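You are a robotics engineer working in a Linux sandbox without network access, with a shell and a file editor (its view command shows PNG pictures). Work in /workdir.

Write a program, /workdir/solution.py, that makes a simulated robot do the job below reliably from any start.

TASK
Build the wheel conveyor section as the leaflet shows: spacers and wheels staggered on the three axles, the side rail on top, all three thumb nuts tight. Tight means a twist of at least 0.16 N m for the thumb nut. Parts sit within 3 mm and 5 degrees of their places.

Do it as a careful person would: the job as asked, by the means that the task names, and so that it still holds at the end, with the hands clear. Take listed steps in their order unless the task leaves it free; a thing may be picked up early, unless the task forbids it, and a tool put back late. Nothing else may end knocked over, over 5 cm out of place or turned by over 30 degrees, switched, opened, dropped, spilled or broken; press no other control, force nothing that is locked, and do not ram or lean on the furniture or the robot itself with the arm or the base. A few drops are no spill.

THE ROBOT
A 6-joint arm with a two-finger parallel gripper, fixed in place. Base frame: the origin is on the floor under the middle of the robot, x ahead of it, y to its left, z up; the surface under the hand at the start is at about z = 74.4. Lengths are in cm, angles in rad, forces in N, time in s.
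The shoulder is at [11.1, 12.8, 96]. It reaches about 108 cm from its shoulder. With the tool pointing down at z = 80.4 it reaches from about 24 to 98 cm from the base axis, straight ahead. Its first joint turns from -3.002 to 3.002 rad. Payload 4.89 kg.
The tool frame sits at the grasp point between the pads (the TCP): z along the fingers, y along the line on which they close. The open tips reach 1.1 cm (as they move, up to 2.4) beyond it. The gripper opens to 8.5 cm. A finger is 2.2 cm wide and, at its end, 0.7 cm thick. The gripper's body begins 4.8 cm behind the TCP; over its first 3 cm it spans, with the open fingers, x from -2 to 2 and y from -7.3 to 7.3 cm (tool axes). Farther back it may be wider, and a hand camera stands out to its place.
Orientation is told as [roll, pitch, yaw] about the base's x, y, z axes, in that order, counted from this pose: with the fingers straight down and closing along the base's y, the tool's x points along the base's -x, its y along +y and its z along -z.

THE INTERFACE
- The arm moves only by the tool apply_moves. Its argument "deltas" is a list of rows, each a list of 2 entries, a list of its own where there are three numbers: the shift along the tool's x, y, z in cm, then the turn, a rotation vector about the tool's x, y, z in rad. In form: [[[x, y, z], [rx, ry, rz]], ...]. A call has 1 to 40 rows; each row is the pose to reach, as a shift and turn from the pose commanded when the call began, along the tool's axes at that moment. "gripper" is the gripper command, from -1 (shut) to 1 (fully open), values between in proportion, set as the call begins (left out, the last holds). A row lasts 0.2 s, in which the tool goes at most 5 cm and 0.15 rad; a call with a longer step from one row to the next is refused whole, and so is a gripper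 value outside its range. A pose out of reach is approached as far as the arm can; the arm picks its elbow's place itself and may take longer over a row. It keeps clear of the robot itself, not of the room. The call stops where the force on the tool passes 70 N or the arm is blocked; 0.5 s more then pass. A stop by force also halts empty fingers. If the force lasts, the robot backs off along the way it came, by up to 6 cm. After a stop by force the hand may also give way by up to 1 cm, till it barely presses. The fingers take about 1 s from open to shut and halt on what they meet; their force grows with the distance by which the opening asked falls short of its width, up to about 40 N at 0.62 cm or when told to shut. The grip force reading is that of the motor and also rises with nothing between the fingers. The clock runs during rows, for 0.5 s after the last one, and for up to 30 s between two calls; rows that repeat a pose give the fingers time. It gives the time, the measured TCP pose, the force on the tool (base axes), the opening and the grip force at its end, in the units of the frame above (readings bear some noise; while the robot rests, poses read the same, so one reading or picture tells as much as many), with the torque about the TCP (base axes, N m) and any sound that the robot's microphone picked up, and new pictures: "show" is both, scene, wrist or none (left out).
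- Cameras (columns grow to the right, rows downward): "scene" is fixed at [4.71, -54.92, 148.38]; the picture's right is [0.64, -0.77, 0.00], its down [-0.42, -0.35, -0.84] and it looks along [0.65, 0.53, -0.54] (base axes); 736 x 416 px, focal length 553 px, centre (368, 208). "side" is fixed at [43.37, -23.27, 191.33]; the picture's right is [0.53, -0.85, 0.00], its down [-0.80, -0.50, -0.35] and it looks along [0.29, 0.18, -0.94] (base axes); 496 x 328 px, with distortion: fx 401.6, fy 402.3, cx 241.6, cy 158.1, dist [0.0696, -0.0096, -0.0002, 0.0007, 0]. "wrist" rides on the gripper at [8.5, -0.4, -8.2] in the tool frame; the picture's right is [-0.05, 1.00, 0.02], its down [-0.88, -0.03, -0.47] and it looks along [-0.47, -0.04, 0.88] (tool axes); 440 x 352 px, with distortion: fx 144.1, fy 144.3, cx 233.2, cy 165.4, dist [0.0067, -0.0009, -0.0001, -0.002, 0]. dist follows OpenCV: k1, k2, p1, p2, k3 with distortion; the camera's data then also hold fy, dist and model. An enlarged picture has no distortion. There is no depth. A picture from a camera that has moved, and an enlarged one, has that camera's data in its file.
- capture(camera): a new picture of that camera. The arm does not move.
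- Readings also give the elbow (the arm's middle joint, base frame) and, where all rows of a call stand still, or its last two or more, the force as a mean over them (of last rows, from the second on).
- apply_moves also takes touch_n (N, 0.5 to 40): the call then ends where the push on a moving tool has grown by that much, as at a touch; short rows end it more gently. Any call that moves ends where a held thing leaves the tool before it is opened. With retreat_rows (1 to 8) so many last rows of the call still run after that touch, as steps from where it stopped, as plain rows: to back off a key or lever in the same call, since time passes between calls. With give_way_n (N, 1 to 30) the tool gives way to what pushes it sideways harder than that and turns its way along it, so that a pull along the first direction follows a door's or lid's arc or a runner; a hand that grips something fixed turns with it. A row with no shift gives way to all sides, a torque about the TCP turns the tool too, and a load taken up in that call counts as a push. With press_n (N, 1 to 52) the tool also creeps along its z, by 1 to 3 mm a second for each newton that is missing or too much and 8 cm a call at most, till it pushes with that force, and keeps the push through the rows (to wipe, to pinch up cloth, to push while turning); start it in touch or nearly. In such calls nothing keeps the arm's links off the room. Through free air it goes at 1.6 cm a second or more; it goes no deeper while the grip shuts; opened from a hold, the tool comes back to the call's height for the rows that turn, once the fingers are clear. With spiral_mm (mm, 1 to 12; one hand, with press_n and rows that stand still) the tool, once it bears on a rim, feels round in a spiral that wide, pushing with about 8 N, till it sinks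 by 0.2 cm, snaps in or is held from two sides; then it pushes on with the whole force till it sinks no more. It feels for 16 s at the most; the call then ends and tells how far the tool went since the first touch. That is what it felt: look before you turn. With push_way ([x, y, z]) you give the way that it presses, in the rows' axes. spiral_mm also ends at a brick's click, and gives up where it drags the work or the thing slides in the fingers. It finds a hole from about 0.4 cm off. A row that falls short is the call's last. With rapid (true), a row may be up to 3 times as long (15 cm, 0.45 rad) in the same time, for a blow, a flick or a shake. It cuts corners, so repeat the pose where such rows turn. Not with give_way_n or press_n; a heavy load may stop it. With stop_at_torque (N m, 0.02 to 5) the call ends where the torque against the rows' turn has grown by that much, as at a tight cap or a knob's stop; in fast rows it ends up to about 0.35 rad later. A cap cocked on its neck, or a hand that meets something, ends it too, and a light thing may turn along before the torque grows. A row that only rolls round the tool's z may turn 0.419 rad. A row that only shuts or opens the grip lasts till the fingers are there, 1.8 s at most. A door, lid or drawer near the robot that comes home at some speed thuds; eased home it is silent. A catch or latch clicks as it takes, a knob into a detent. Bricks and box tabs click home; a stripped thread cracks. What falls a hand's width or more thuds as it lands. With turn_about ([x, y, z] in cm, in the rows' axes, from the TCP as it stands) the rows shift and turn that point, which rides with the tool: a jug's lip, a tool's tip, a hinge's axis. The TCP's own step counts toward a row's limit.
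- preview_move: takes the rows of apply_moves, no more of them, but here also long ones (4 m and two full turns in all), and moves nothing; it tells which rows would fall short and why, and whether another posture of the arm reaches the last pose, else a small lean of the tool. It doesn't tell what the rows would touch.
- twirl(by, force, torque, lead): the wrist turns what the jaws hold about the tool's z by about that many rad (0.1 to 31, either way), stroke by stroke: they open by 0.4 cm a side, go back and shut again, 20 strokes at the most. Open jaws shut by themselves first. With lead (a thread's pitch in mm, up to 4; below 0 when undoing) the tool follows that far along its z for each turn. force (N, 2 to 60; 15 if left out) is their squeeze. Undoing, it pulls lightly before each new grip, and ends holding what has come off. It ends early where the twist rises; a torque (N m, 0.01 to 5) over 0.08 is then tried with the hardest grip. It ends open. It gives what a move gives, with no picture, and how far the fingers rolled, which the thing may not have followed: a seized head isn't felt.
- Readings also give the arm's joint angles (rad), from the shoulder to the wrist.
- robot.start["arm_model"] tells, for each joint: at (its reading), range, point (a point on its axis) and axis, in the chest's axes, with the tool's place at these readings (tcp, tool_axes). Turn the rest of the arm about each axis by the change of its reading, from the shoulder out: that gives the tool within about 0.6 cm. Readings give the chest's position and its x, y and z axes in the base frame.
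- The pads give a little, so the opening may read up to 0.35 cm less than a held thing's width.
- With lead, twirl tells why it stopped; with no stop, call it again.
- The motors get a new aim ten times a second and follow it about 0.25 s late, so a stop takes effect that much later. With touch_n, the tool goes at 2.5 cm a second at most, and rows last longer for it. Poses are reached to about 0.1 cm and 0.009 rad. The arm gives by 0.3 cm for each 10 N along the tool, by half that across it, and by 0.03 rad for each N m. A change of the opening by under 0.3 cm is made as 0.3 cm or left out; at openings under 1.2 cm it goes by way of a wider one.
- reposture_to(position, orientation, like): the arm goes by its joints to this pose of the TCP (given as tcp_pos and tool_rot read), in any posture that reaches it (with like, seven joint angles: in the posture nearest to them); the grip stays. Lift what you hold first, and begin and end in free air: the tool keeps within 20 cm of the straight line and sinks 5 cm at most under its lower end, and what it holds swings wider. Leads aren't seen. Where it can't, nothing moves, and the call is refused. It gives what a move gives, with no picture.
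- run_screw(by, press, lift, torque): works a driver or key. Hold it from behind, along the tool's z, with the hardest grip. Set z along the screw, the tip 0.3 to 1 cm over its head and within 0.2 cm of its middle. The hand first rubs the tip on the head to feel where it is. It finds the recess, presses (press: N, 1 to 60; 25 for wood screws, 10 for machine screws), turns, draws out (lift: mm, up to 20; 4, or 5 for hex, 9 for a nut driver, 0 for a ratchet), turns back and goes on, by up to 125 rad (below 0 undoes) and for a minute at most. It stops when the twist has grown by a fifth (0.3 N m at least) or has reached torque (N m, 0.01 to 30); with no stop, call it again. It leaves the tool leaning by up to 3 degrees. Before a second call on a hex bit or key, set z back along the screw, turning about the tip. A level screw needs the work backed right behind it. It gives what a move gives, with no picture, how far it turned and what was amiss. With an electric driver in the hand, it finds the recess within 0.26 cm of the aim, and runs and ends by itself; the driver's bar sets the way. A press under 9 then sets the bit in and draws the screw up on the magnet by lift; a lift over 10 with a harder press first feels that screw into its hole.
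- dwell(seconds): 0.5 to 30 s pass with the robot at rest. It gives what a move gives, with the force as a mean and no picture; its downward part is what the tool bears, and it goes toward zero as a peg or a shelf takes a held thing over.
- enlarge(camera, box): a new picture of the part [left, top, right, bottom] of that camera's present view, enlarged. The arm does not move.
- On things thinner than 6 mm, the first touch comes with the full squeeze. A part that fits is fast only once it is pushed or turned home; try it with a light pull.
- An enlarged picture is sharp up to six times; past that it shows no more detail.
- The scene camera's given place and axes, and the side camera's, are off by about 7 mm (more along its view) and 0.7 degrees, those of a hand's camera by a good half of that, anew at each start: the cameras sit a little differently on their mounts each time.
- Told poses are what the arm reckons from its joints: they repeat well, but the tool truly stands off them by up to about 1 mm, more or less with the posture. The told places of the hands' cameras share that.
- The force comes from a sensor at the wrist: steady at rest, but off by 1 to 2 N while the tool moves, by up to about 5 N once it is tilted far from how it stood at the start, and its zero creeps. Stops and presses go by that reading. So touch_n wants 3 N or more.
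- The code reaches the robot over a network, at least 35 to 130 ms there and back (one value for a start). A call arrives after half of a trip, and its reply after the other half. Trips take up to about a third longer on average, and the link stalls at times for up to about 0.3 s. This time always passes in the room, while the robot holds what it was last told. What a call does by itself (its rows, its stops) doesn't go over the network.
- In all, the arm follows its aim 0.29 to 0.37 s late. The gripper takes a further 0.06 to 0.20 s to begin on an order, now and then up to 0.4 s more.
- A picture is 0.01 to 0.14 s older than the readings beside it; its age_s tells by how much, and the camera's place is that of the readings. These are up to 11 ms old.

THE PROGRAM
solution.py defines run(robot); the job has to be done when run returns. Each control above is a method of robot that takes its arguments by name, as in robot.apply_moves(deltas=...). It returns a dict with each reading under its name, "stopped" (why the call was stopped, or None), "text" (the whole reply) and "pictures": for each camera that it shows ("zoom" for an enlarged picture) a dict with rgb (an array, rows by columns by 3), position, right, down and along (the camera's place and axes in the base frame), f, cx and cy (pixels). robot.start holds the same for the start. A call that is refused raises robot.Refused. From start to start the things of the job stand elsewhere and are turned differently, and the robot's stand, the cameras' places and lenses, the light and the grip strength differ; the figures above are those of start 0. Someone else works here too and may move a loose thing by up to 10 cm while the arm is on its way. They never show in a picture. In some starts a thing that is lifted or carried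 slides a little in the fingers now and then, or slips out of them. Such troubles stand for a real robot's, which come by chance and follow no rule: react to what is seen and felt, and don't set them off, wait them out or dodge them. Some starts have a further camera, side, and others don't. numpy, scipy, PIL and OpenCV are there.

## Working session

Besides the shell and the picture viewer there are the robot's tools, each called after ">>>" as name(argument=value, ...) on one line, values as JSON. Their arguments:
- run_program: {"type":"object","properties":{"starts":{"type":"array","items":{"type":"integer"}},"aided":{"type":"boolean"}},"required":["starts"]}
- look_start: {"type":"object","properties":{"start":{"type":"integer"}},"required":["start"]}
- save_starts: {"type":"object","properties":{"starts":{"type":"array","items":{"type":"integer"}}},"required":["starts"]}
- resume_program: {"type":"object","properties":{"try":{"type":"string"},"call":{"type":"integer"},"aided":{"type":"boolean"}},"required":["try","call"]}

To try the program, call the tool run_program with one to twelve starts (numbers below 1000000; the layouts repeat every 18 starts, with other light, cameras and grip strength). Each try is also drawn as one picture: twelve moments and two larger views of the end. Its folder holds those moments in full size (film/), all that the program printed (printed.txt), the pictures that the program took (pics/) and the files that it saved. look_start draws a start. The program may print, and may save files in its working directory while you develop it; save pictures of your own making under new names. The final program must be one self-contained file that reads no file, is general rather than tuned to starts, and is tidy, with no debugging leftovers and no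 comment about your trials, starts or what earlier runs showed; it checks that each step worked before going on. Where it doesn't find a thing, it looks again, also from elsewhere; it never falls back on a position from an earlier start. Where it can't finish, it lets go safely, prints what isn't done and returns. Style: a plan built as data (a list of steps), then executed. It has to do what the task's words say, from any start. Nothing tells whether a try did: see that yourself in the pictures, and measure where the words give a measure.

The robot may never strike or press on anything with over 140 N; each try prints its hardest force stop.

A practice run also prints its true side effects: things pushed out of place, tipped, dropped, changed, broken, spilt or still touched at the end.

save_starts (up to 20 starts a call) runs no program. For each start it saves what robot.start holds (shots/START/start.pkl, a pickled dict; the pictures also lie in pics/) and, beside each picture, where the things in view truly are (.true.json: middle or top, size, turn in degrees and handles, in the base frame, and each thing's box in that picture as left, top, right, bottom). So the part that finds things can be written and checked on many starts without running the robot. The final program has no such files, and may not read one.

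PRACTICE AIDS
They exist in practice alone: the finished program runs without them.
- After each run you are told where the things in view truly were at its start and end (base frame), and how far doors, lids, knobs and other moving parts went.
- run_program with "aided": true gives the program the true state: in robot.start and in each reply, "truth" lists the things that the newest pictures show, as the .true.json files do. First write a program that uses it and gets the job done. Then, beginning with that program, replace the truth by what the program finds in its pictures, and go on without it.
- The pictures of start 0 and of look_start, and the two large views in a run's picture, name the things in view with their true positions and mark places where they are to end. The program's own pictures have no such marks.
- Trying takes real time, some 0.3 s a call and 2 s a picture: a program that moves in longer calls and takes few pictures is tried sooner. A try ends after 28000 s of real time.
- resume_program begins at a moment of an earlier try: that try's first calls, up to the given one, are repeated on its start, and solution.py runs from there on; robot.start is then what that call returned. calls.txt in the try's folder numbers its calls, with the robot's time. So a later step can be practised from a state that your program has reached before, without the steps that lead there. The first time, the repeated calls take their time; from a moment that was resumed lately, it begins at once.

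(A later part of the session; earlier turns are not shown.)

View /workdir/dev/v.png

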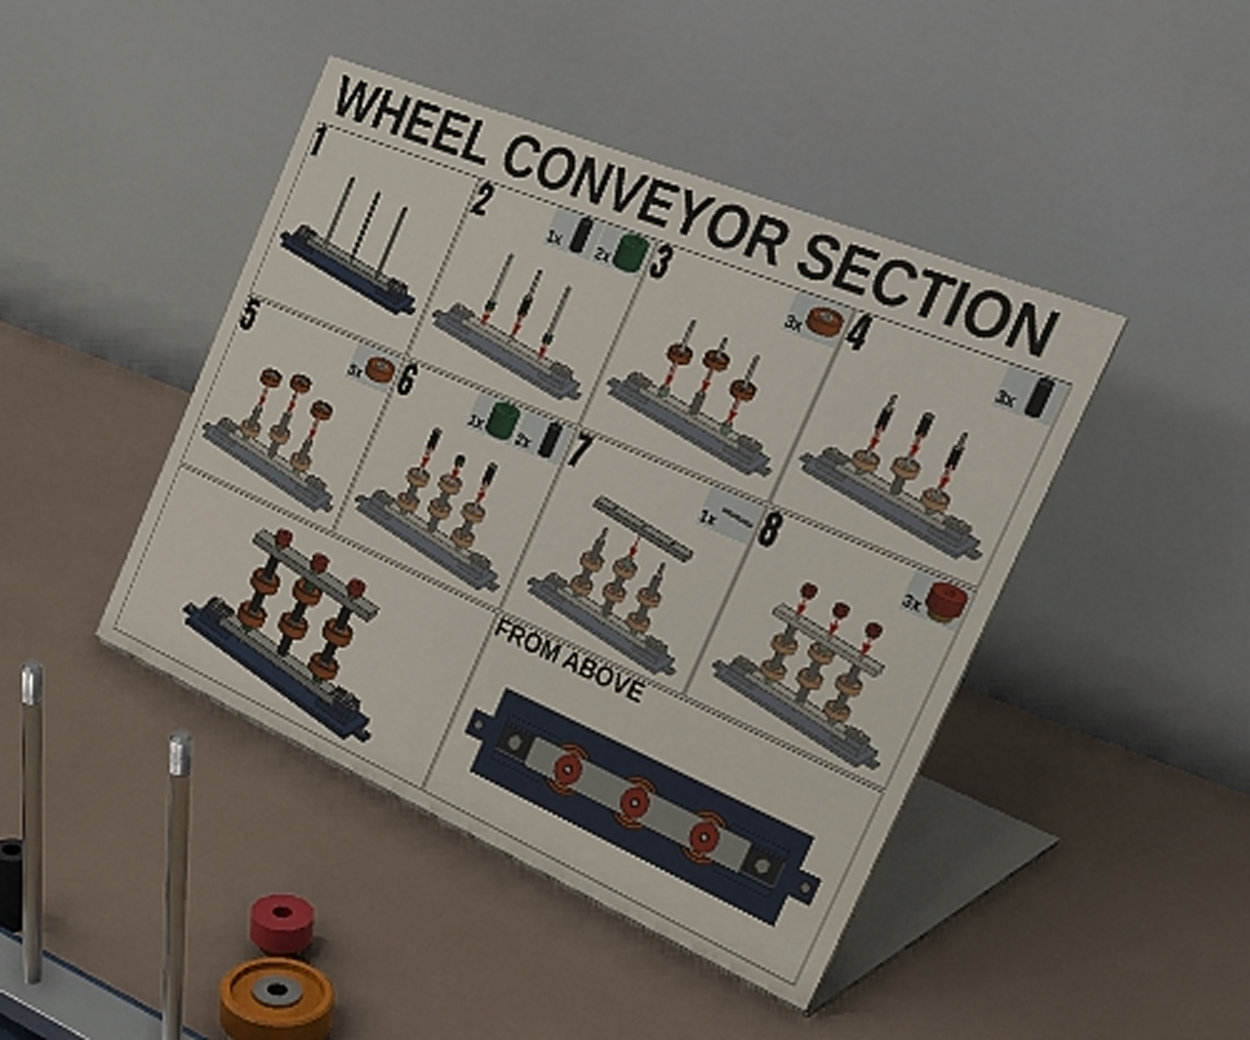

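View /workdir/runs/002_start0/pics/002_zoom.png

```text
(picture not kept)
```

```bash
cd /workdir && cat > dev/leaf.py <<'E'
import cv2,pickle,numpy as np,sys
a=cv2.imread('runs/002_start0/pics/001_zoom.png')
q=np.float32([[331,56],[1129,318],[806,1012],[96,634]])/2.5+[120,0]
W,H=400,300
R=np.float32([[0,0],[W,0],[W,H],[0,H]])
ref=cv2.warpPerspective(a,cv2.getPerspectiveTransform(np.float32(q),R),(W,H))
cv2.imwrite('dev/leafref.png',ref)
sift=cv2.AffineFeature_create(cv2.SIFT_create(),2)
g=cv2.GaussianBlur(cv2.cvtColor(ref,cv2.COLOR_BGR2GRAY),(0,0),1.0)
k0,d0=sift.detectAndCompute(g,None)
s2=cv2.SIFT_create()
out=[]
for s in map(int,sys.argv[1:]):
    d=pickle.load(open(f'shots/{s}/start.pkl','rb'))
    im=cv2.resize(d['pictures']['scene']['rgb'][...,::-1],None,fx=2,fy=2,interpolation=cv2.INTER_CUBIC)
    gi=cv2.cvtColor(im,cv2.COLOR_BGR2GRAY)
    k1,d1=s2.detectAndCompute(gi,None)
    m=sorted(cv2.BFMatcher().match(d1,d0),key=lambda x:x.distance)[:120]
    Hm,inl=cv2.findHomography(np.float32([k0[x.trainIdx].pt for x in m]),np.float32([k1[x.queryIdx].pt for x in m]),cv2.RANSAC,3)
    w=cv2.warpPerspective(im,Hm,(W,H),flags=cv2.WARP_INVERSE_MAP|cv2.INTER_CUBIC)
    w=np.clip(w*(230/np.percentile(w.reshape(-1,3),75,axis=0)),0,255).astype(np.uint8)
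    cv2.putText(w,str(s),(5,290),0,0.8,(0,0,255),2)
    out.append(w)
while len(out)%5: out.append(out[0]*0)
cv2.imwrite('dev/v.png',np.vstack([np.hstack(out[i:i+5]) for i in range(0,len(out),5)]))
E
python3 dev/leaf.py $(seq 0 17)
```

```text
(no output)
```

View /workdir/dev/v.png

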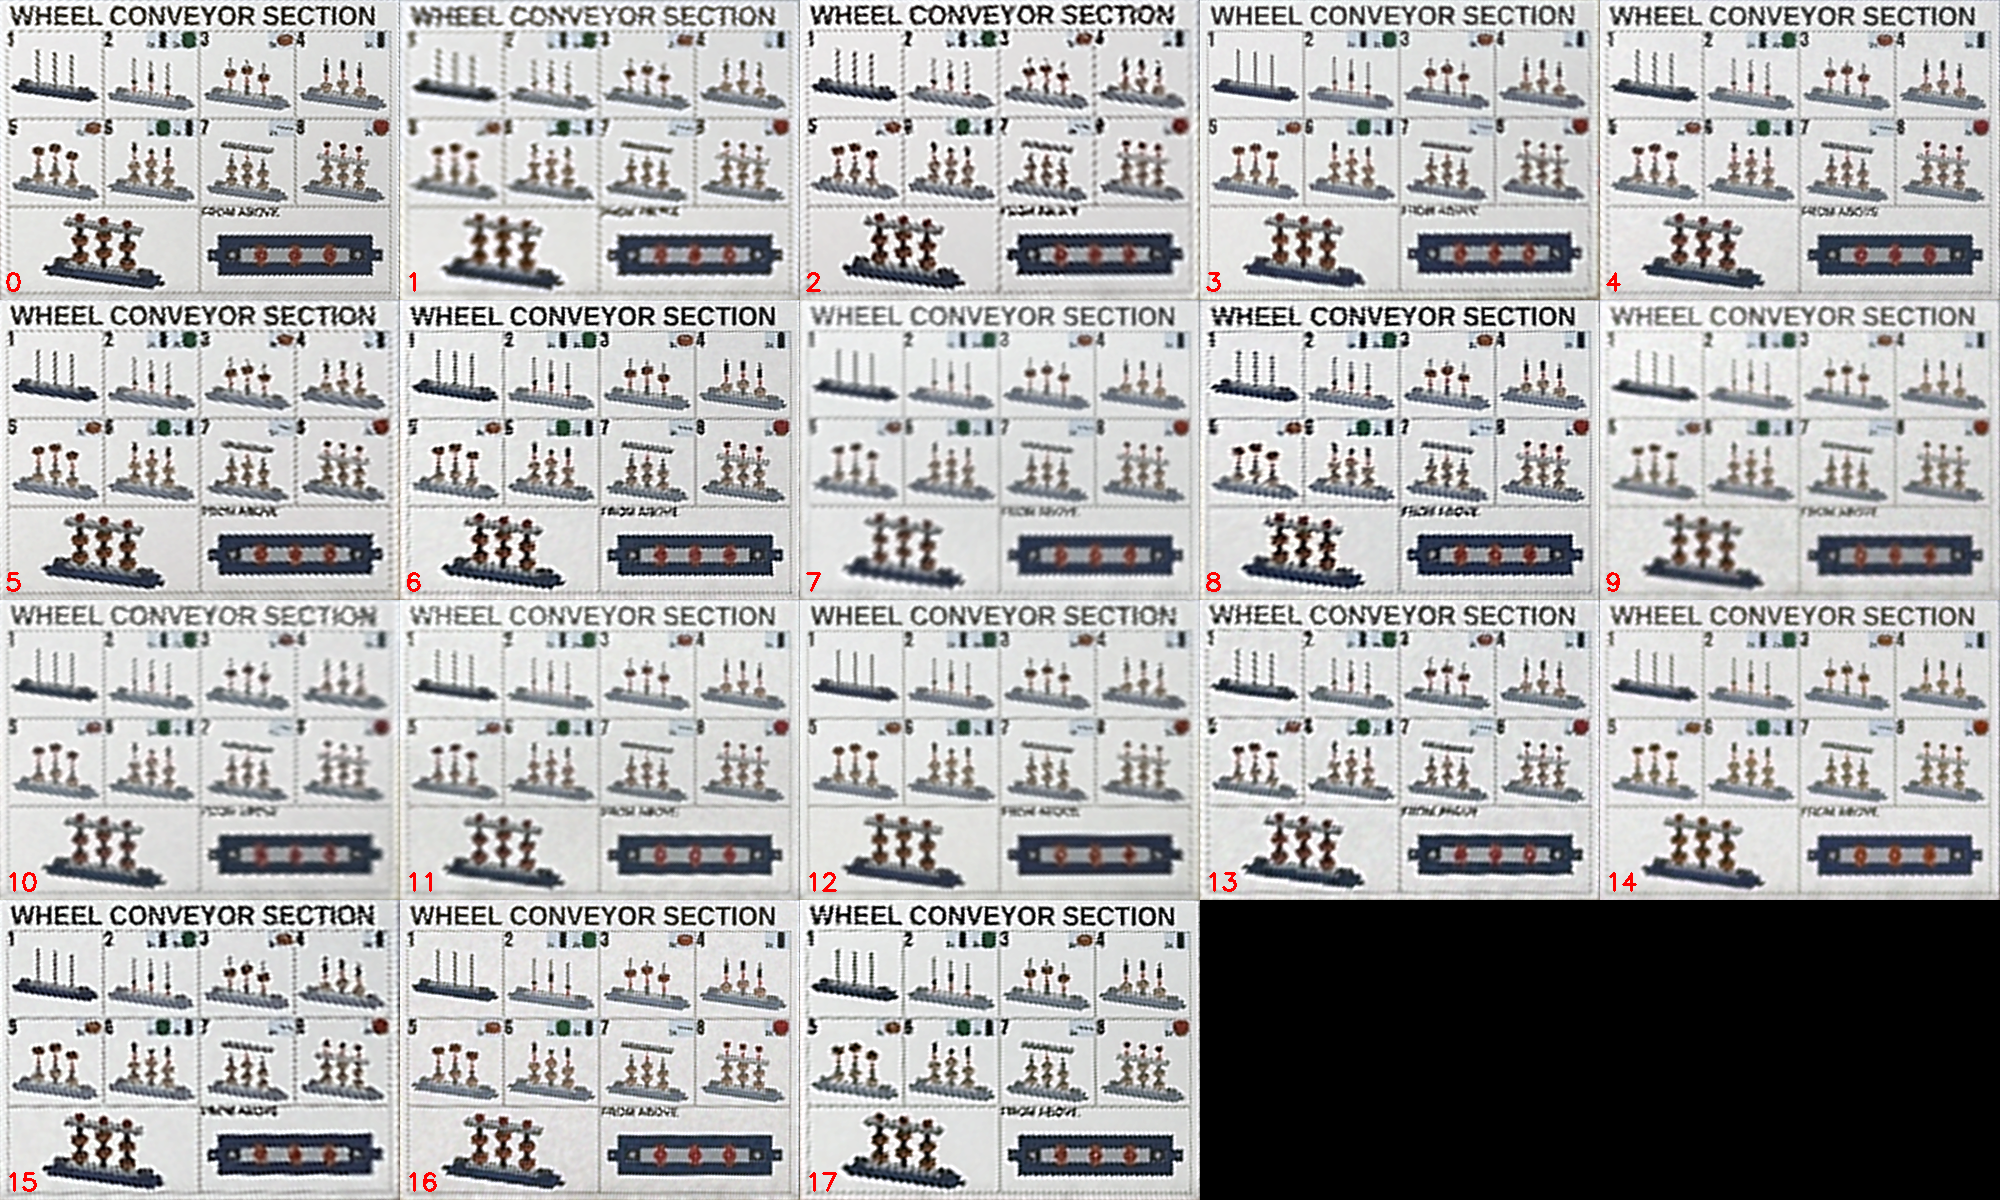

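```bash
cd /workdir && cat > dev/base.py <<'E'
import numpy as np, cv2, time, pickle
from scipy.spatial.transform import Rotation as Rot
DOWN=np.diag([-1.,1,-1])
def rot(yaw,pitch=0.):
    return Rot.from_euler('xyz',[0,pitch,yaw]).as_matrix()@DOWN
class Arm:
    def __init__(s,robot):
        s.r=robot; s.take(robot.start); s.cp,s.cR=s.p.copy(),s.R.copy(); s.log=[]
        s.w=robot.capture(camera='wrist')['pictures']['wrist']
        s.full=robot.enlarge(camera='wrist',box=[0,0,440,352])['pictures']['zoom']
        C=np.array([s.w['right'],s.w['down'],s.w['along']]).T
        s.camR=s.R.T@C; s.camp=s.R.T@(s.w['position']-s.p)
    def take(s,r):
        s.last=r; s.p=np.array(r['tcp_pos']); s.R=Rot.from_euler('xyz',r['tool_rot']).as_matrix()@DOWN
    def go(s,p,R=None,step=4.,hold=0,**kw):
        R=s.cR if R is None else R; p=np.array(p,float)
        d=s.cR.T@(p-s.cp); v=Rot.from_matrix(s.cR.T@R).as_rotvec()
        n=max(1,int(np.ceil(max(np.linalg.norm(d)/step,np.linalg.norm(v)/.13))))
        rows=[[(d*k/n).tolist(),(v*k/n).tolist()] for k in range(1,n+1)]
        rows+=[rows[-1]]*hold
        r=s.r.apply_moves(deltas=rows,**kw); s.take(r)
        s.cp,s.cR=p,R
        print('go',p.round(2),'err',(s.p-p).round(2),Rot.from_matrix(s.R@R.T).as_rotvec().round(3),'F',r['ft_force'],'w',r['width'],r['finger_force'],'t',r['time_s'],r['stopped'])
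        if r['stopped']: s.cp,s.cR=s.p.copy(),s.R.copy(); print(r['text'])
        return r
    def zoom(s,P,z=4,tag=''):
        c=s.camR.T@(s.R.T@(np.array(P)-s.p)-s.camp); f=s.w
        u=f['cx']+f['f']*c[0]/c[2]; v=f['cy']+f['f']*c[1]/c[2]
        hw,hh=220/z,176/z
        u=np.clip(u,hw,440-hw); v=np.clip(v,hh,352-hh)
        pic=s.r.enlarge(camera='wrist',box=[int(round(x)) for x in (u-hw,v-hh,u+hw,v+hh)])['pictures']['zoom']
        s.log.append(dict(pic=pic,p=s.p,R=s.R,tag=tag,P=P,w=s.last['width']))
        return pic
    def save(s): pickle.dump(s.log,open('log.pkl','wb'))
E
python3 - <<'E'
import json,numpy as np
j=json.load(open('/workdir/runs/002_start0/pics/002_zoom.json'))
def ray(u,v): return np.array(j['right'])*(u-j['cx'])/j['f']+np.array(j['down'])*(v-j['cy'])/j['f']+np.array(j['along'])
def at(u,v,z): r=ray(u,v); return np.array(j['position'])+r*(z-j['position'][2])/r[2]
print(at(375,368,76),at(521,380,76),at(487,222,76),at(489,185,76.2))
for z in (77,77.5,78): print([at(*p,z).round(1) for p in ((304,183),(367,217),(435,255))])
for z in (91,92,93): print([at(*p,z).round(1) for p in ((300,34),(367,65),(440,98))])
E
```

```text
[65.99201587 -5.38819455 76.        ] [ 71.76180175 -14.35679086  76.        ] [85.77410248 -1.35688906 76.        ] [90.01430696  1.46201617 76.2       ]
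[array([79.2, 13.2, 77. ]), array([78.9,  6. , 77. ]), array([78.4, -1.4, 77. ])]
[array([78.7, 12.8, 77.5]), array([78.4,  5.5, 77.5]), array([77.9, -1.8, 77.5])]
[array([78.2, 12.3, 78. ]), array([77.8,  5.1, 78. ]), array([77.4, -2.2, 78. ])]
[array([80., 14., 91.]), array([79.7,  6.7, 91. ]), array([79.4, -0.7, 91. ])]
[array([78.7, 12.8, 92. ]), array([78.4,  5.6, 92. ]), array([78.1, -1.6, 92. ])]
[array([77.4, 11.6, 93. ]), array([77.1,  4.5, 93. ]), array([76.8, -2.6, 93. ])]
```

```bash
cd /workdir && cat > solution.py <<'E'
import sys; sys.path.insert(0,'/workdir/dev')
from base import *
def run(robot):
    a=Arm(robot)
    print(a.camp,a.camR)
    for name,P in (('short',[47.8,-8.2,75.8]),('long',[57,-11.1,78.1]),('wheel',[66.6,-5,76])):
        P=np.array(P)
        a.go(P+[0,0,6],hold=2)
        a.zoom(P-[0,0,.7],4,name); a.zoom(P,1,name)
    a.go([66.6,-5,100])
    T=np.array([79,5.9,92])
    a.go(T+[0,0,6],hold=2)
    a.zoom(T,6,'tip'); a.zoom(T,1,'tip')
    a.go(T+[4,0,4],hold=2)
    a.zoom(T,6,'tip')
    a.go(T+[-8,0,6],hold=2)
    a.go(T+[-5,0,-1],rot(0,-0.6),hold=2)
    a.zoom(T,6,'tip'); a.zoom([90.8,1.7,75.5],6,'nut'); a.zoom([91,32,75.5],3,'rail')
    a.go(T+[-8,0,8],rot(0))
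    r=robot.preview_move(deltas=[[[-20,0,20],[0,0,0]],[[-26,0,20],[0,0,0]],[[-30,0,20],[0,0,0]],[[-34,0,20],[0,0,0]]])
    print(r)
    a.save()
E
cat > dev/mont.py <<'E'
import sys,cv2,numpy as np,glob
def mont(ims,n=4,out='/workdir/dev/v.png',size=None):
    if size is None: size=(ims[0].shape[1],ims[0].shape[0])
    ims=[cv2.resize(i,size,interpolation=cv2.INTER_AREA) for i in ims]
    while len(ims)%n: ims.append(ims[0]*0)
    cv2.imwrite(out,np.vstack([np.hstack(ims[i:i+n]) for i in range(0,len(ims),n)]))
if __name__=='__main__':
    n=int(sys.argv[1]); ims=[]
    for f in sys.argv[2:]:
        im=cv2.imread(f); cv2.putText(im,f.split('/')[-1][:-4],(3,14),0,.5,(0,255,255),1); ims.append(im)
    mont(ims,n)
E
```

```text
(no output)
```

>>> run_program(starts=[0])

```text
start 0: the program ran to its end; ended at 19 s after 24 calls; force stops 0; side effects: none; picture: runs/003_start0/film.png
truly, at the start (base frame, cm): short spacer middle [47.8, -8.2, 75.1], turned -64.0 degrees; skate wheel middle [72.4, -14.2, 75.2], turned 131.0 degrees; long spacer middle [80.2, -14.0, 76.3], turned 65.0 degrees; skate wheel middle [66.6, -5.0, 75.2], turned -138.0 degrees; long spacer middle [86.8, -16.0, 76.3], turned 146.0 degrees; long spacer middle [73.2, -22.8, 76.3], turned 98.0 degrees; skate wheel middle [76.9, 34.8, 75.2], turned -94.0 degrees; long spacer middle [85.3, 11.9, 76.3], turned -8.0 degrees; skate wheel middle [86.6, -34.3, 75.2], turned -83.0 degrees; short spacer middle [84.6, -27.0, 75.1], turned -67.0 degrees; short spacer middle [69.3, 32.7, 75.1], turned -163.0 degrees; skate wheel middle [73.1, 26.0, 75.2], turned -108.0 degrees; long spacer middle [72.3, -27.1, 76.3], turned 175.0 degrees; skate wheel middle [86.7, -1.1, 75.2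], turned 71.0 degrees; long spacer middle [57.0, -11.1, 76.3], turned 59.0 degrees; side rail middle [91.0, 32.2, 75.0], turned 74.0 degrees
truly, at the end (base frame, cm): short spacer middle [47.8, -8.2, 75.1], turned -64.0 degrees; skate wheel middle [72.4, -14.2, 75.2], turned 131.0 degrees; long spacer middle [80.2, -14.0, 76.3], turned 65.0 degrees; skate wheel middle [66.6, -5.0, 75.2], turned -138.0 degrees; long spacer middle [86.8, -16.0, 76.3], turned 146.0 degrees; long spacer middle [73.2, -22.8, 76.3], turned 98.0 degrees; skate wheel middle [76.9, 34.8, 75.2], turned -94.0 degrees; long spacer middle [85.3, 11.9, 76.3], turned -8.0 degrees; skate wheel middle [86.6, -34.3, 75.2], turned -83.0 degrees; short spacer middle [84.6, -27.0, 75.1], turned -67.0 degrees; short spacer middle [69.3, 32.7, 75.1], turned -163.0 degrees; skate wheel middle [73.1, 26.0, 75.2], turned -108.0 degrees; long spacer middle [72.3, -27.1, 76.3], turned 175.0 degrees; skate wheel middle [86.7, -1.1, 75.2], turned 71.0 degrees; long spacer middle [57.0, -11.1, 76.3], turned 59.0 degrees; side rail middle [91.0, 32.2, 75.0], turned 74.0 degrees
[ 8.46 -0.49 -8.15] [[-0.0493 -0.8834 -0.4658]
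 [ 0.9986 -0.0353 -0.0387]
 [ 0.0177 -0.4671  0.884 ]]
go [47.8 -8.2 81.8] err [-0.01 -0.04  0.  ] [0. 0. 0.] F [0.2, 0.3, 0.3] w 8.5 0.0 t 3.1 None
go [ 57.  -11.1  84.1] err [ 0.01  0.07 -0.02] [0. 0. 0.] F [-0.2, 0.0, -0.4] w 8.5 0.0 t 5.0 None
go [66.6 -5.  82. ] err [ 0.    0.03 -0.02] [0. 0. 0.] F [0.0, -0.2, -0.2] w 8.5 0.1 t 6.8 None
go [ 66.6  -5.  100. ] err [0.   0.02 0.  ] [ 0.    -0.002  0.   ] F [0.0, 0.0, -0.6] w 8.5 0.1 t 8.7 None
go [79.   5.9 98. ] err [ 0.04  0.05 -0.04] [0. 0. 0.] F [0.0, -0.3, 0.1] w 8.5 0.1 t 10.8 None
go [83.   5.9 96. ] err [-0.04  0.07  0.01] [0. 0. 0.] F [-0.5, 0.1, -0.2] w 8.5 0.0 t 12.5 None
go [71.   5.9 98. ] err [0.   0.   0.01] [0. 0. 0.] F [1.0, 0.3, -0.4] w 8.5 0.1 t 14.5 None
go [74.   5.9 91. ] err [ 0.02  0.01 -0.01] [-0.002 -0.002 -0.001] F [-2.3, 1.0, -1.2] w 8.5 0.2 t 16.7 None
go [ 71.    5.9 100. ] err [-0.03  0.01  0.03] [ 0.    -0.002  0.   ] F [0.2, 0.2, -0.5] w 8.5 0.1 t 18.6 None
{'stopped': None, 'text': 'would fall short: row 3, 4 (row 3: joint 3 at its end (1 is at the shoulder); short by 2.9 cm and 0.0 rad; no clear posture reaches the last pose from here)', 'would fall short': 'row 3, 4 (row 3: joint 3 at its end (1 is at the shoulder); short by 2.9 cm and 0.0 rad; no clear posture reaches the last pose from here)', 'pictures': {}}
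```

```bash
cd /workdir && python3 dev/mont.py 4 $(ls runs/003_start0/pics/*zoom.png | tail -n 12)
```

```text
(no output)
```

View /workdir/dev/v.png

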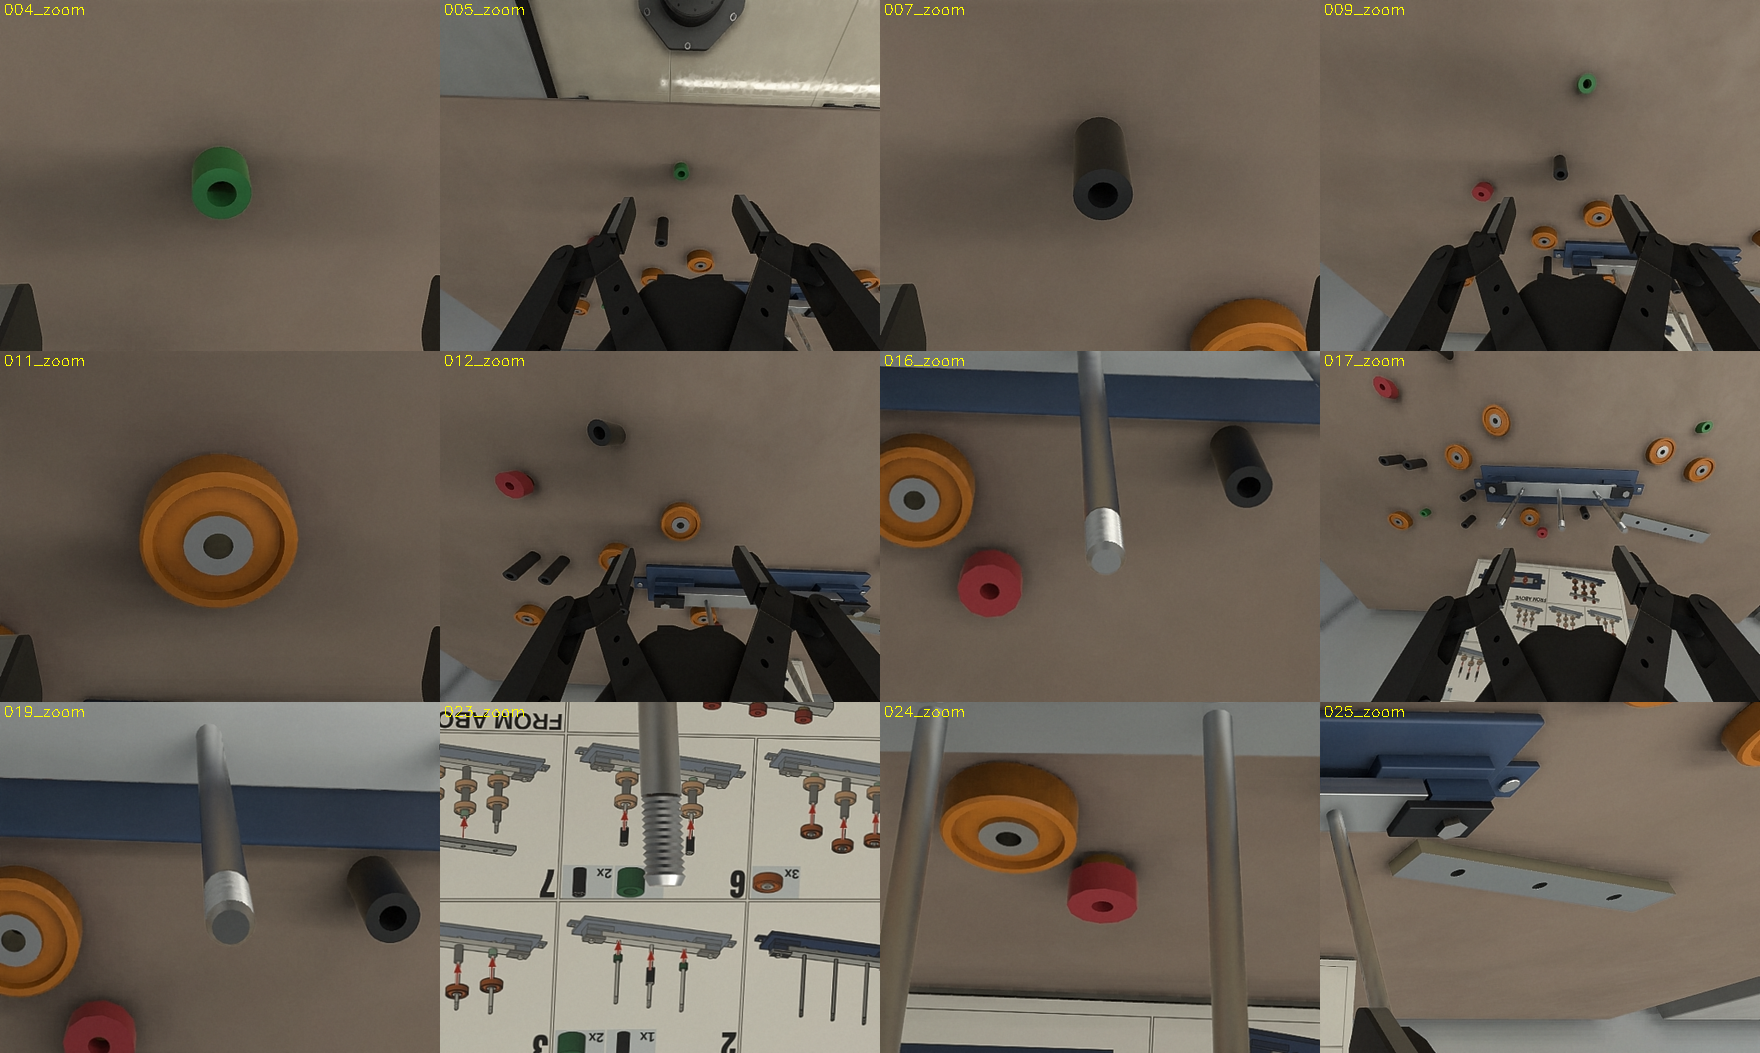

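>>> save_starts(starts=[18,19,20,21,22,23,24,25,26,27,28,29,30,31,32,33,34,35,36,37])

```text
shots/18: start.pkl, pics/000_scene.true.json, pics/000_wrist.true.json, pics/000_side.true.json
shots/19: start.pkl, pics/000_scene.true.json, pics/000_wrist.true.json, pics/000_side.true.json
shots/20: start.pkl, pics/000_scene.true.json, pics/000_wrist.true.json, pics/000_side.true.json
shots/21: start.pkl, pics/000_scene.true.json, pics/000_wrist.true.json, pics/000_side.true.json
shots/22: start.pkl, pics/000_scene.true.json, pics/000_wrist.true.json, pics/000_side.true.json
shots/23: start.pkl, pics/000_scene.true.json, pics/000_wrist.true.json, pics/000_side.true.json
shots/24: start.pkl, pics/000_scene.true.json, pics/000_wrist.true.json, pics/000_side.true.json
shots/25: start.pkl, pics/000_scene.true.json, pics/000_wrist.true.json, pics/000_side.true.json
shots/26: start.pkl, pics/000_scene.true.json, pics/000_wrist.true.json, pics/000_side.true.json
shots/27: start.pkl, pics/000_scene.true.json, pics/000_wrist.true.json, pics/000_side.true.json
shots/28: start.pkl, pics/000_scene.true.json, pics/000_wrist.true.json, pics/000_side.true.json
shots/29: start.pkl, pics/000_scene.true.json, pics/000_wrist.true.json, pics/000_side.true.json
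shots/30: start.pkl, pics/000_scene.true.json, pics/000_wrist.true.json, pics/000_side.true.json
shots/31: start.pkl, pics/000_scene.true.json, pics/000_wrist.true.json, pics/000_side.true.json
shots/32: start.pkl, pics/000_scene.true.json, pics/000_wrist.true.json, pics/000_side.true.json
shots/33: start.pkl, pics/000_scene.true.json, pics/000_wrist.true.json, pics/000_side.true.json
shots/34: start.pkl, pics/000_scene.true.json, pics/000_wrist.true.json, pics/000_side.true.json
shots/35: start.pkl, pics/000_scene.true.json, pics/000_wrist.true.json, pics/000_side.true.json
shots/36: start.pkl, pics/000_scene.true.json, pics/000_wrist.true.json, pics/000_side.true.json
shots/37: start.pkl, pics/000_scene.true.json, pics/000_wrist.true.json, pics/000_side.true.json
```

>>> save_starts(starts=[38,39,40,41,42,43,44,45,46,47,48,49,50,51,52,53,7001,54321,300007,987654])

```text
shots/38: start.pkl, pics/000_scene.true.json, pics/000_wrist.true.json, pics/000_side.true.json
shots/39: start.pkl, pics/000_scene.true.json, pics/000_wrist.true.json, pics/000_side.true.json
shots/40: start.pkl, pics/000_scene.true.json, pics/000_wrist.true.json, pics/000_side.true.json
shots/41: start.pkl, pics/000_scene.true.json, pics/000_wrist.true.json, pics/000_side.true.json
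shots/42: start.pkl, pics/000_scene.true.json, pics/000_wrist.true.json, pics/000_side.true.json
shots/43: start.pkl, pics/000_scene.true.json, pics/000_wrist.true.json, pics/000_side.true.json
shots/44: start.pkl, pics/000_scene.true.json, pics/000_wrist.true.json, pics/000_side.true.json
shots/45: start.pkl, pics/000_scene.true.json, pics/000_wrist.true.json, pics/000_side.true.json
shots/46: start.pkl, pics/000_scene.true.json, pics/000_wrist.true.json, pics/000_side.true.json
shots/47: start.pkl, pics/000_scene.true.json, pics/000_wrist.true.json, pics/000_side.true.json
shots/48: start.pkl, pics/000_scene.true.json, pics/000_wrist.true.json, pics/000_side.true.json
shots/49: start.pkl, pics/000_scene.true.json, pics/000_wrist.true.json, pics/000_side.true.json
shots/50: start.pkl, pics/000_scene.true.json, pics/000_wrist.true.json, pics/000_side.true.json
shots/51: start.pkl, pics/000_scene.true.json, pics/000_wrist.true.json, pics/000_side.true.json
shots/52: start.pkl, pics/000_scene.true.json, pics/000_wrist.true.json, pics/000_side.true.json
shots/53: start.pkl, pics/000_scene.true.json, pics/000_wrist.true.json, pics/000_side.true.json
shots/7001: start.pkl, pics/000_scene.true.json, pics/000_wrist.true.json, pics/000_side.true.json
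shots/54321: start.pkl, pics/000_scene.true.json, pics/000_wrist.true.json, pics/000_side.true.json
shots/300007: start.pkl, pics/000_scene.true.json, pics/000_wrist.true.json, pics/000_side.true.json
shots/987654: start.pkl, pics/000_scene.true.json, pics/000_wrist.true.json, pics/000_side.true.json
```

```bash
cd /workdir && sed -i 's/^while len(out)%5.*/out=[o[25:205,100:200].copy() for o in out]/; s/^cv2.imwrite(.dev\/v.png.*/cv2.imwrite("dev\/v.png",cv2.resize(np.vstack([np.hstack(out[i:i+10]) for i in range(0,len(out),10)]),None,fx=1.5,fy=1.5,interpolation=cv2.INTER_CUBIC))/' dev/leaf.py && python3 dev/leaf.py $(seq 18 53) 7001 54321 300007 987654
python3 - <<'E'
import json,pickle,glob,collections,numpy as np,os
for s in sorted(map(int,os.listdir('shots')),key=lambda s:(s%18,s)):
    d=pickle.load(open(f'shots/{s}/start.pkl','rb'))
    th={}
    for f in glob.glob(f'shots/{s}/pics/*.true.json'):
        for t in json.load(open(f))['things']: th[(t['name'],tuple(t['centre']))]=t
    P=np.array([t['centre'] for t in th.values()])
    r=[t for t in th.values() if t['name']=='side rail'][0]
    R=np.hypot(P[:,0],P[:,1])
    print(s%18,s,len(th),'side' in d['pictures'],'rail',r['centre'][:2],round(np.hypot(*r['centre'][:2])),r['yaw'],r['size'][0],'r',R.min().round(),R.max().round(),set(t['tilt'] for t in th.values()),r['foot_top_z'][0],d['joint angles'][::3])
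E
```

```text
0 0 16 True rail [91.0, 32.2] 97 74.0 23.5 r 48.0 97.0 {0} 74.4 [-0.375, 1.642, -0.375]
0 18 16 True rail [91.0, 32.2] 97 74.0 23.5 r 48.0 97.0 {0} 74.4 [-0.766, 1.478, -0.766]
0 36 16 True rail [91.0, 32.2] 97 74.0 23.5 r 48.0 97.0 {0} 74.4 [-1.148, 1.407, -1.147]
1 1 16 True rail [82.2, 42.1] 92 46.0 25.4 r 42.0 92.0 {0} 73.3 [0.185, 1.648, 0.183]
1 19 16 True rail [82.2, 42.1] 92 46.0 25.4 r 42.0 92.0 {0} 73.3 [-1.269, 1.555, -1.269]
1 37 16 True rail [82.2, 42.1] 92 46.0 25.4 r 42.0 92.0 {0} 73.3 [-0.14, 1.45, -0.14]
1 300007 16 True rail [82.2, 42.1] 92 46.0 25.4 r 42.0 92.0 {0} 73.3 [-0.518, 1.518, -0.518]
2 2 16 True rail [23.3, 82.5] 86 162.0 24.2 r 57.0 92.0 {0} 74.2 [0.145, 1.496, 0.145]
2 20 16 True rail [23.3, 82.5] 86 162.0 24.2 r 57.0 92.0 {0} 74.2 [-0.002, 1.745, -0.003]
2 38 16 True rail [23.3, 82.5] 86 162.0 24.2 r 57.0 92.0 {0} 74.2 [1.279, 1.585, 1.281]
3 3 16 True rail [67.5, 4.7] 68 176.0 22.7 r 47.0 103.0 {0} 73.8 [-0.496, 1.707, -0.497]
3 21 16 True rail [67.5, 4.7] 68 176.0 22.7 r 47.0 103.0 {0} 73.8 [-0.262, 1.644, -0.262]
3 39 16 True rail [67.5, 4.7] 68 176.0 22.7 r 47.0 103.0 {0} 73.8 [-1.545, 1.855, -1.546]
4 4 16 True rail [62.3, 36.3] 72 -94.0 23.6 r 32.0 79.0 {0} 73.6 [0.487, 1.522, 0.485]
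4 22 16 True rail [62.3, 36.3] 72 -94.0 23.6 r 32.0 79.0 {0} 73.6 [-0.016, 1.747, -0.016]
4 40 16 True rail [62.2, 36.4] 72 -94.0 23.6 r 32.0 79.0 {0} 73.6 [0.307, 1.468, 0.309]
5 5 16 True rail [89.0, 11.1] 90 -66.0 23.0 r 49.0 97.0 {0} 73.7 [-0.749, 1.644, -0.75]
5 23 16 True rail [89.0, 11.1] 90 -66.0 23.0 r 49.0 97.0 {0} 73.7 [-0.597, 1.674, -0.6]
5 41 16 True rail [89.0, 11.1] 90 -66.0 23.0 r 49.0 97.0 {0} 73.7 [-1.285, 1.766, -1.283]
6 6 16 True rail [76.5, 36.7] 85 12.0 22.8 r 59.0 94.0 {0} 74.7 [-0.133, 1.45, -0.131]
6 24 16 True rail [76.5, 36.7] 85 12.0 22.8 r 59.0 95.0 {0} 74.7 [-0.475, 1.536, -0.475]
6 42 16 True rail [76.5, 36.7] 85 12.0 22.8 r 59.0 95.0 {0} 74.7 [-1.22, 1.539, -1.22]
7 7 16 True rail [66.6, 15.7] 68 -67.0 22.8 r 43.0 83.0 {0} 73.0 [-1.059, 1.559, -1.059]
7 25 16 True rail [66.6, 15.7] 68 -67.0 22.8 r 43.0 83.0 {0} 73.0 [-1.044, 1.745, -1.044]
7 43 16 True rail [66.6, 15.7] 68 -67.0 22.8 r 43.0 83.0 {0} 73.0 [-0.773, 1.513, -0.773]
8 8 16 True rail [-22.3, 69.4] 73 -6.0 26.0 r 46.0 92.0 {0} 74.2 [0.08, 1.801, 0.08]
8 26 16 True rail [-22.3, 69.4] 73 -6.0 26.0 r 46.0 92.0 {0} 74.2 [0.908, 1.724, 0.906]
8 44 16 True rail [-22.3, 69.4] 73 -6.0 26.0 r 46.0 92.0 {0} 74.2 [0.508, 1.539, 0.508]
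9 9 16 True rail [42.1, 70.7] 82 -51.0 24.0 r 56.0 95.0 {0} 73.0 [1.164, 1.78, 1.162]
9 27 16 True rail [42.1, 70.7] 82 -51.0 24.0 r 56.0 95.0 {0} 73.0 [0.089, 1.597, 0.089]
9 45 16 True rail [42.1, 70.7] 82 -51.0 24.0 r 56.0 95.0 {0} 73.0 [0.88, 1.669, 0.878]
10 10 16 True rail [61.9, 60.0] 86 -92.0 23.0 r 42.0 94.0 {0} 74.1 [-0.75, 1.88, -0.75]
10 28 16 True rail [61.9, 60.0] 86 -92.0 23.0 r 42.0 94.0 {0} 74.1 [-0.332, 1.644, -0.333]
10 46 16 True rail [61.9, 59.9] 86 -92.0 23.0 r 42.0 94.0 {0} 74.1 [0.585, 1.731, 0.579]
11 11 16 True rail [64.6, -51.2] 82 -118.0 25.3 r 54.0 90.0 {0} 73.1 [-0.752, 1.885, -0.754]
11 29 16 True rail [64.6, -51.2] 82 -118.0 25.3 r 54.0 90.0 {0} 73.1 [-0.717, 1.55, -0.716]
11 47 16 True rail [64.6, -51.2] 82 -118.0 25.3 r 54.0 90.0 {0} 73.1 [-0.543, 1.461, -0.543]
12 12 16 True rail [25.9, 73.2] 78 -87.0 22.5 r 52.0 87.0 {0} 74.4 [-0.414, 1.578, -0.414]
12 30 16 True rail [25.9, 73.2] 78 -87.0 22.5 r 52.0 87.0 {0} 74.4 [-0.288, 1.662, -0.288]
12 48 16 True rail [25.9, 73.2] 78 -87.0 22.5 r 52.0 87.0 {0} 74.4 [0.913, 1.405, 0.915]
12 987654 16 True rail [25.9, 73.2] 78 -87.0 22.5 r 52.0 87.0 {0} 74.4 [0.084, 1.562, 0.084]
13 13 16 True rail [44.0, 75.7] 88 142.0 25.7 r 48.0 94.0 {0} 74.6 [0.009, 1.607, 0.007]
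13 31 16 True rail [44.0, 75.7] 88 142.0 25.7 r 48.0 94.0 {0} 74.6 [1.421, 1.496, 1.421]
13 49 16 True rail [44.0, 75.7] 88 142.0 25.7 r 48.0 94.0 {0} 74.6 [1.138, 1.408, 1.138]
14 14 16 True rail [37.4, 62.9] 73 -19.0 25.5 r 44.0 88.0 {0} 74.4 [0.536, 1.599, 0.536]
14 32 16 True rail [37.4, 62.9] 73 -19.0 25.5 r 44.0 88.0 {0} 74.4 [-0.527, 1.635, -0.525]
14 50 16 True rail [37.4, 62.9] 73 -19.0 25.5 r 44.0 88.0 {0} 74.4 [-0.297, 1.534, -0.297]
15 15 16 True rail [18.5, 90.5] 92 95.0 25.2 r 40.0 92.0 {0} 73.8 [0.621, 1.471, 0.621]
15 33 16 True rail [18.5, 90.5] 92 95.0 25.2 r 40.0 92.0 {0} 73.8 [-0.143, 1.641, -0.143]
15 51 16 True rail [18.6, 90.5] 92 95.0 25.2 r 40.0 92.0 {0} 73.8 [1.182, 1.501, 1.182]
15 54321 16 True rail [18.6, 90.5] 92 95.0 25.2 r 40.0 92.0 {0} 73.8 [0.169, 1.679, 0.169]
16 16 16 True rail [53.4, 42.3] 68 -140.0 24.7 r 32.0 99.0 {0} 73.7 [-0.979, 1.562, -0.979]
16 34 16 True rail [53.4, 42.3] 68 -140.0 24.7 r 32.0 99.0 {0} 73.7 [-0.979, 1.679, -0.981]
16 52 16 True rail [53.4, 42.3] 68 -140.0 24.7 r 32.0 99.0 {0} 73.7 [0.021, 1.574, 0.023]
17 17 16 True rail [-13.4, 76.0] 77 9.0 23.1 r 64.0 102.0 {0} 73.0 [1.497, 1.592, 1.497]
17 35 16 True rail [-13.4, 76.0] 77 9.0 23.1 r 64.0 102.0 {0} 73.0 [1.464, 1.606, 1.463]
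17 53 16 True rail [-13.4, 76.0] 77 9.0 23.1 r 64.0 102.0 {0} 73.0 [0.159, 1.662, 0.157]
17 7001 16 True rail [-13.4, 76.0] 77 9.0 23.1 r 64.0 102.0 {0} 73.0 [0.375, 1.868, 0.375]
```

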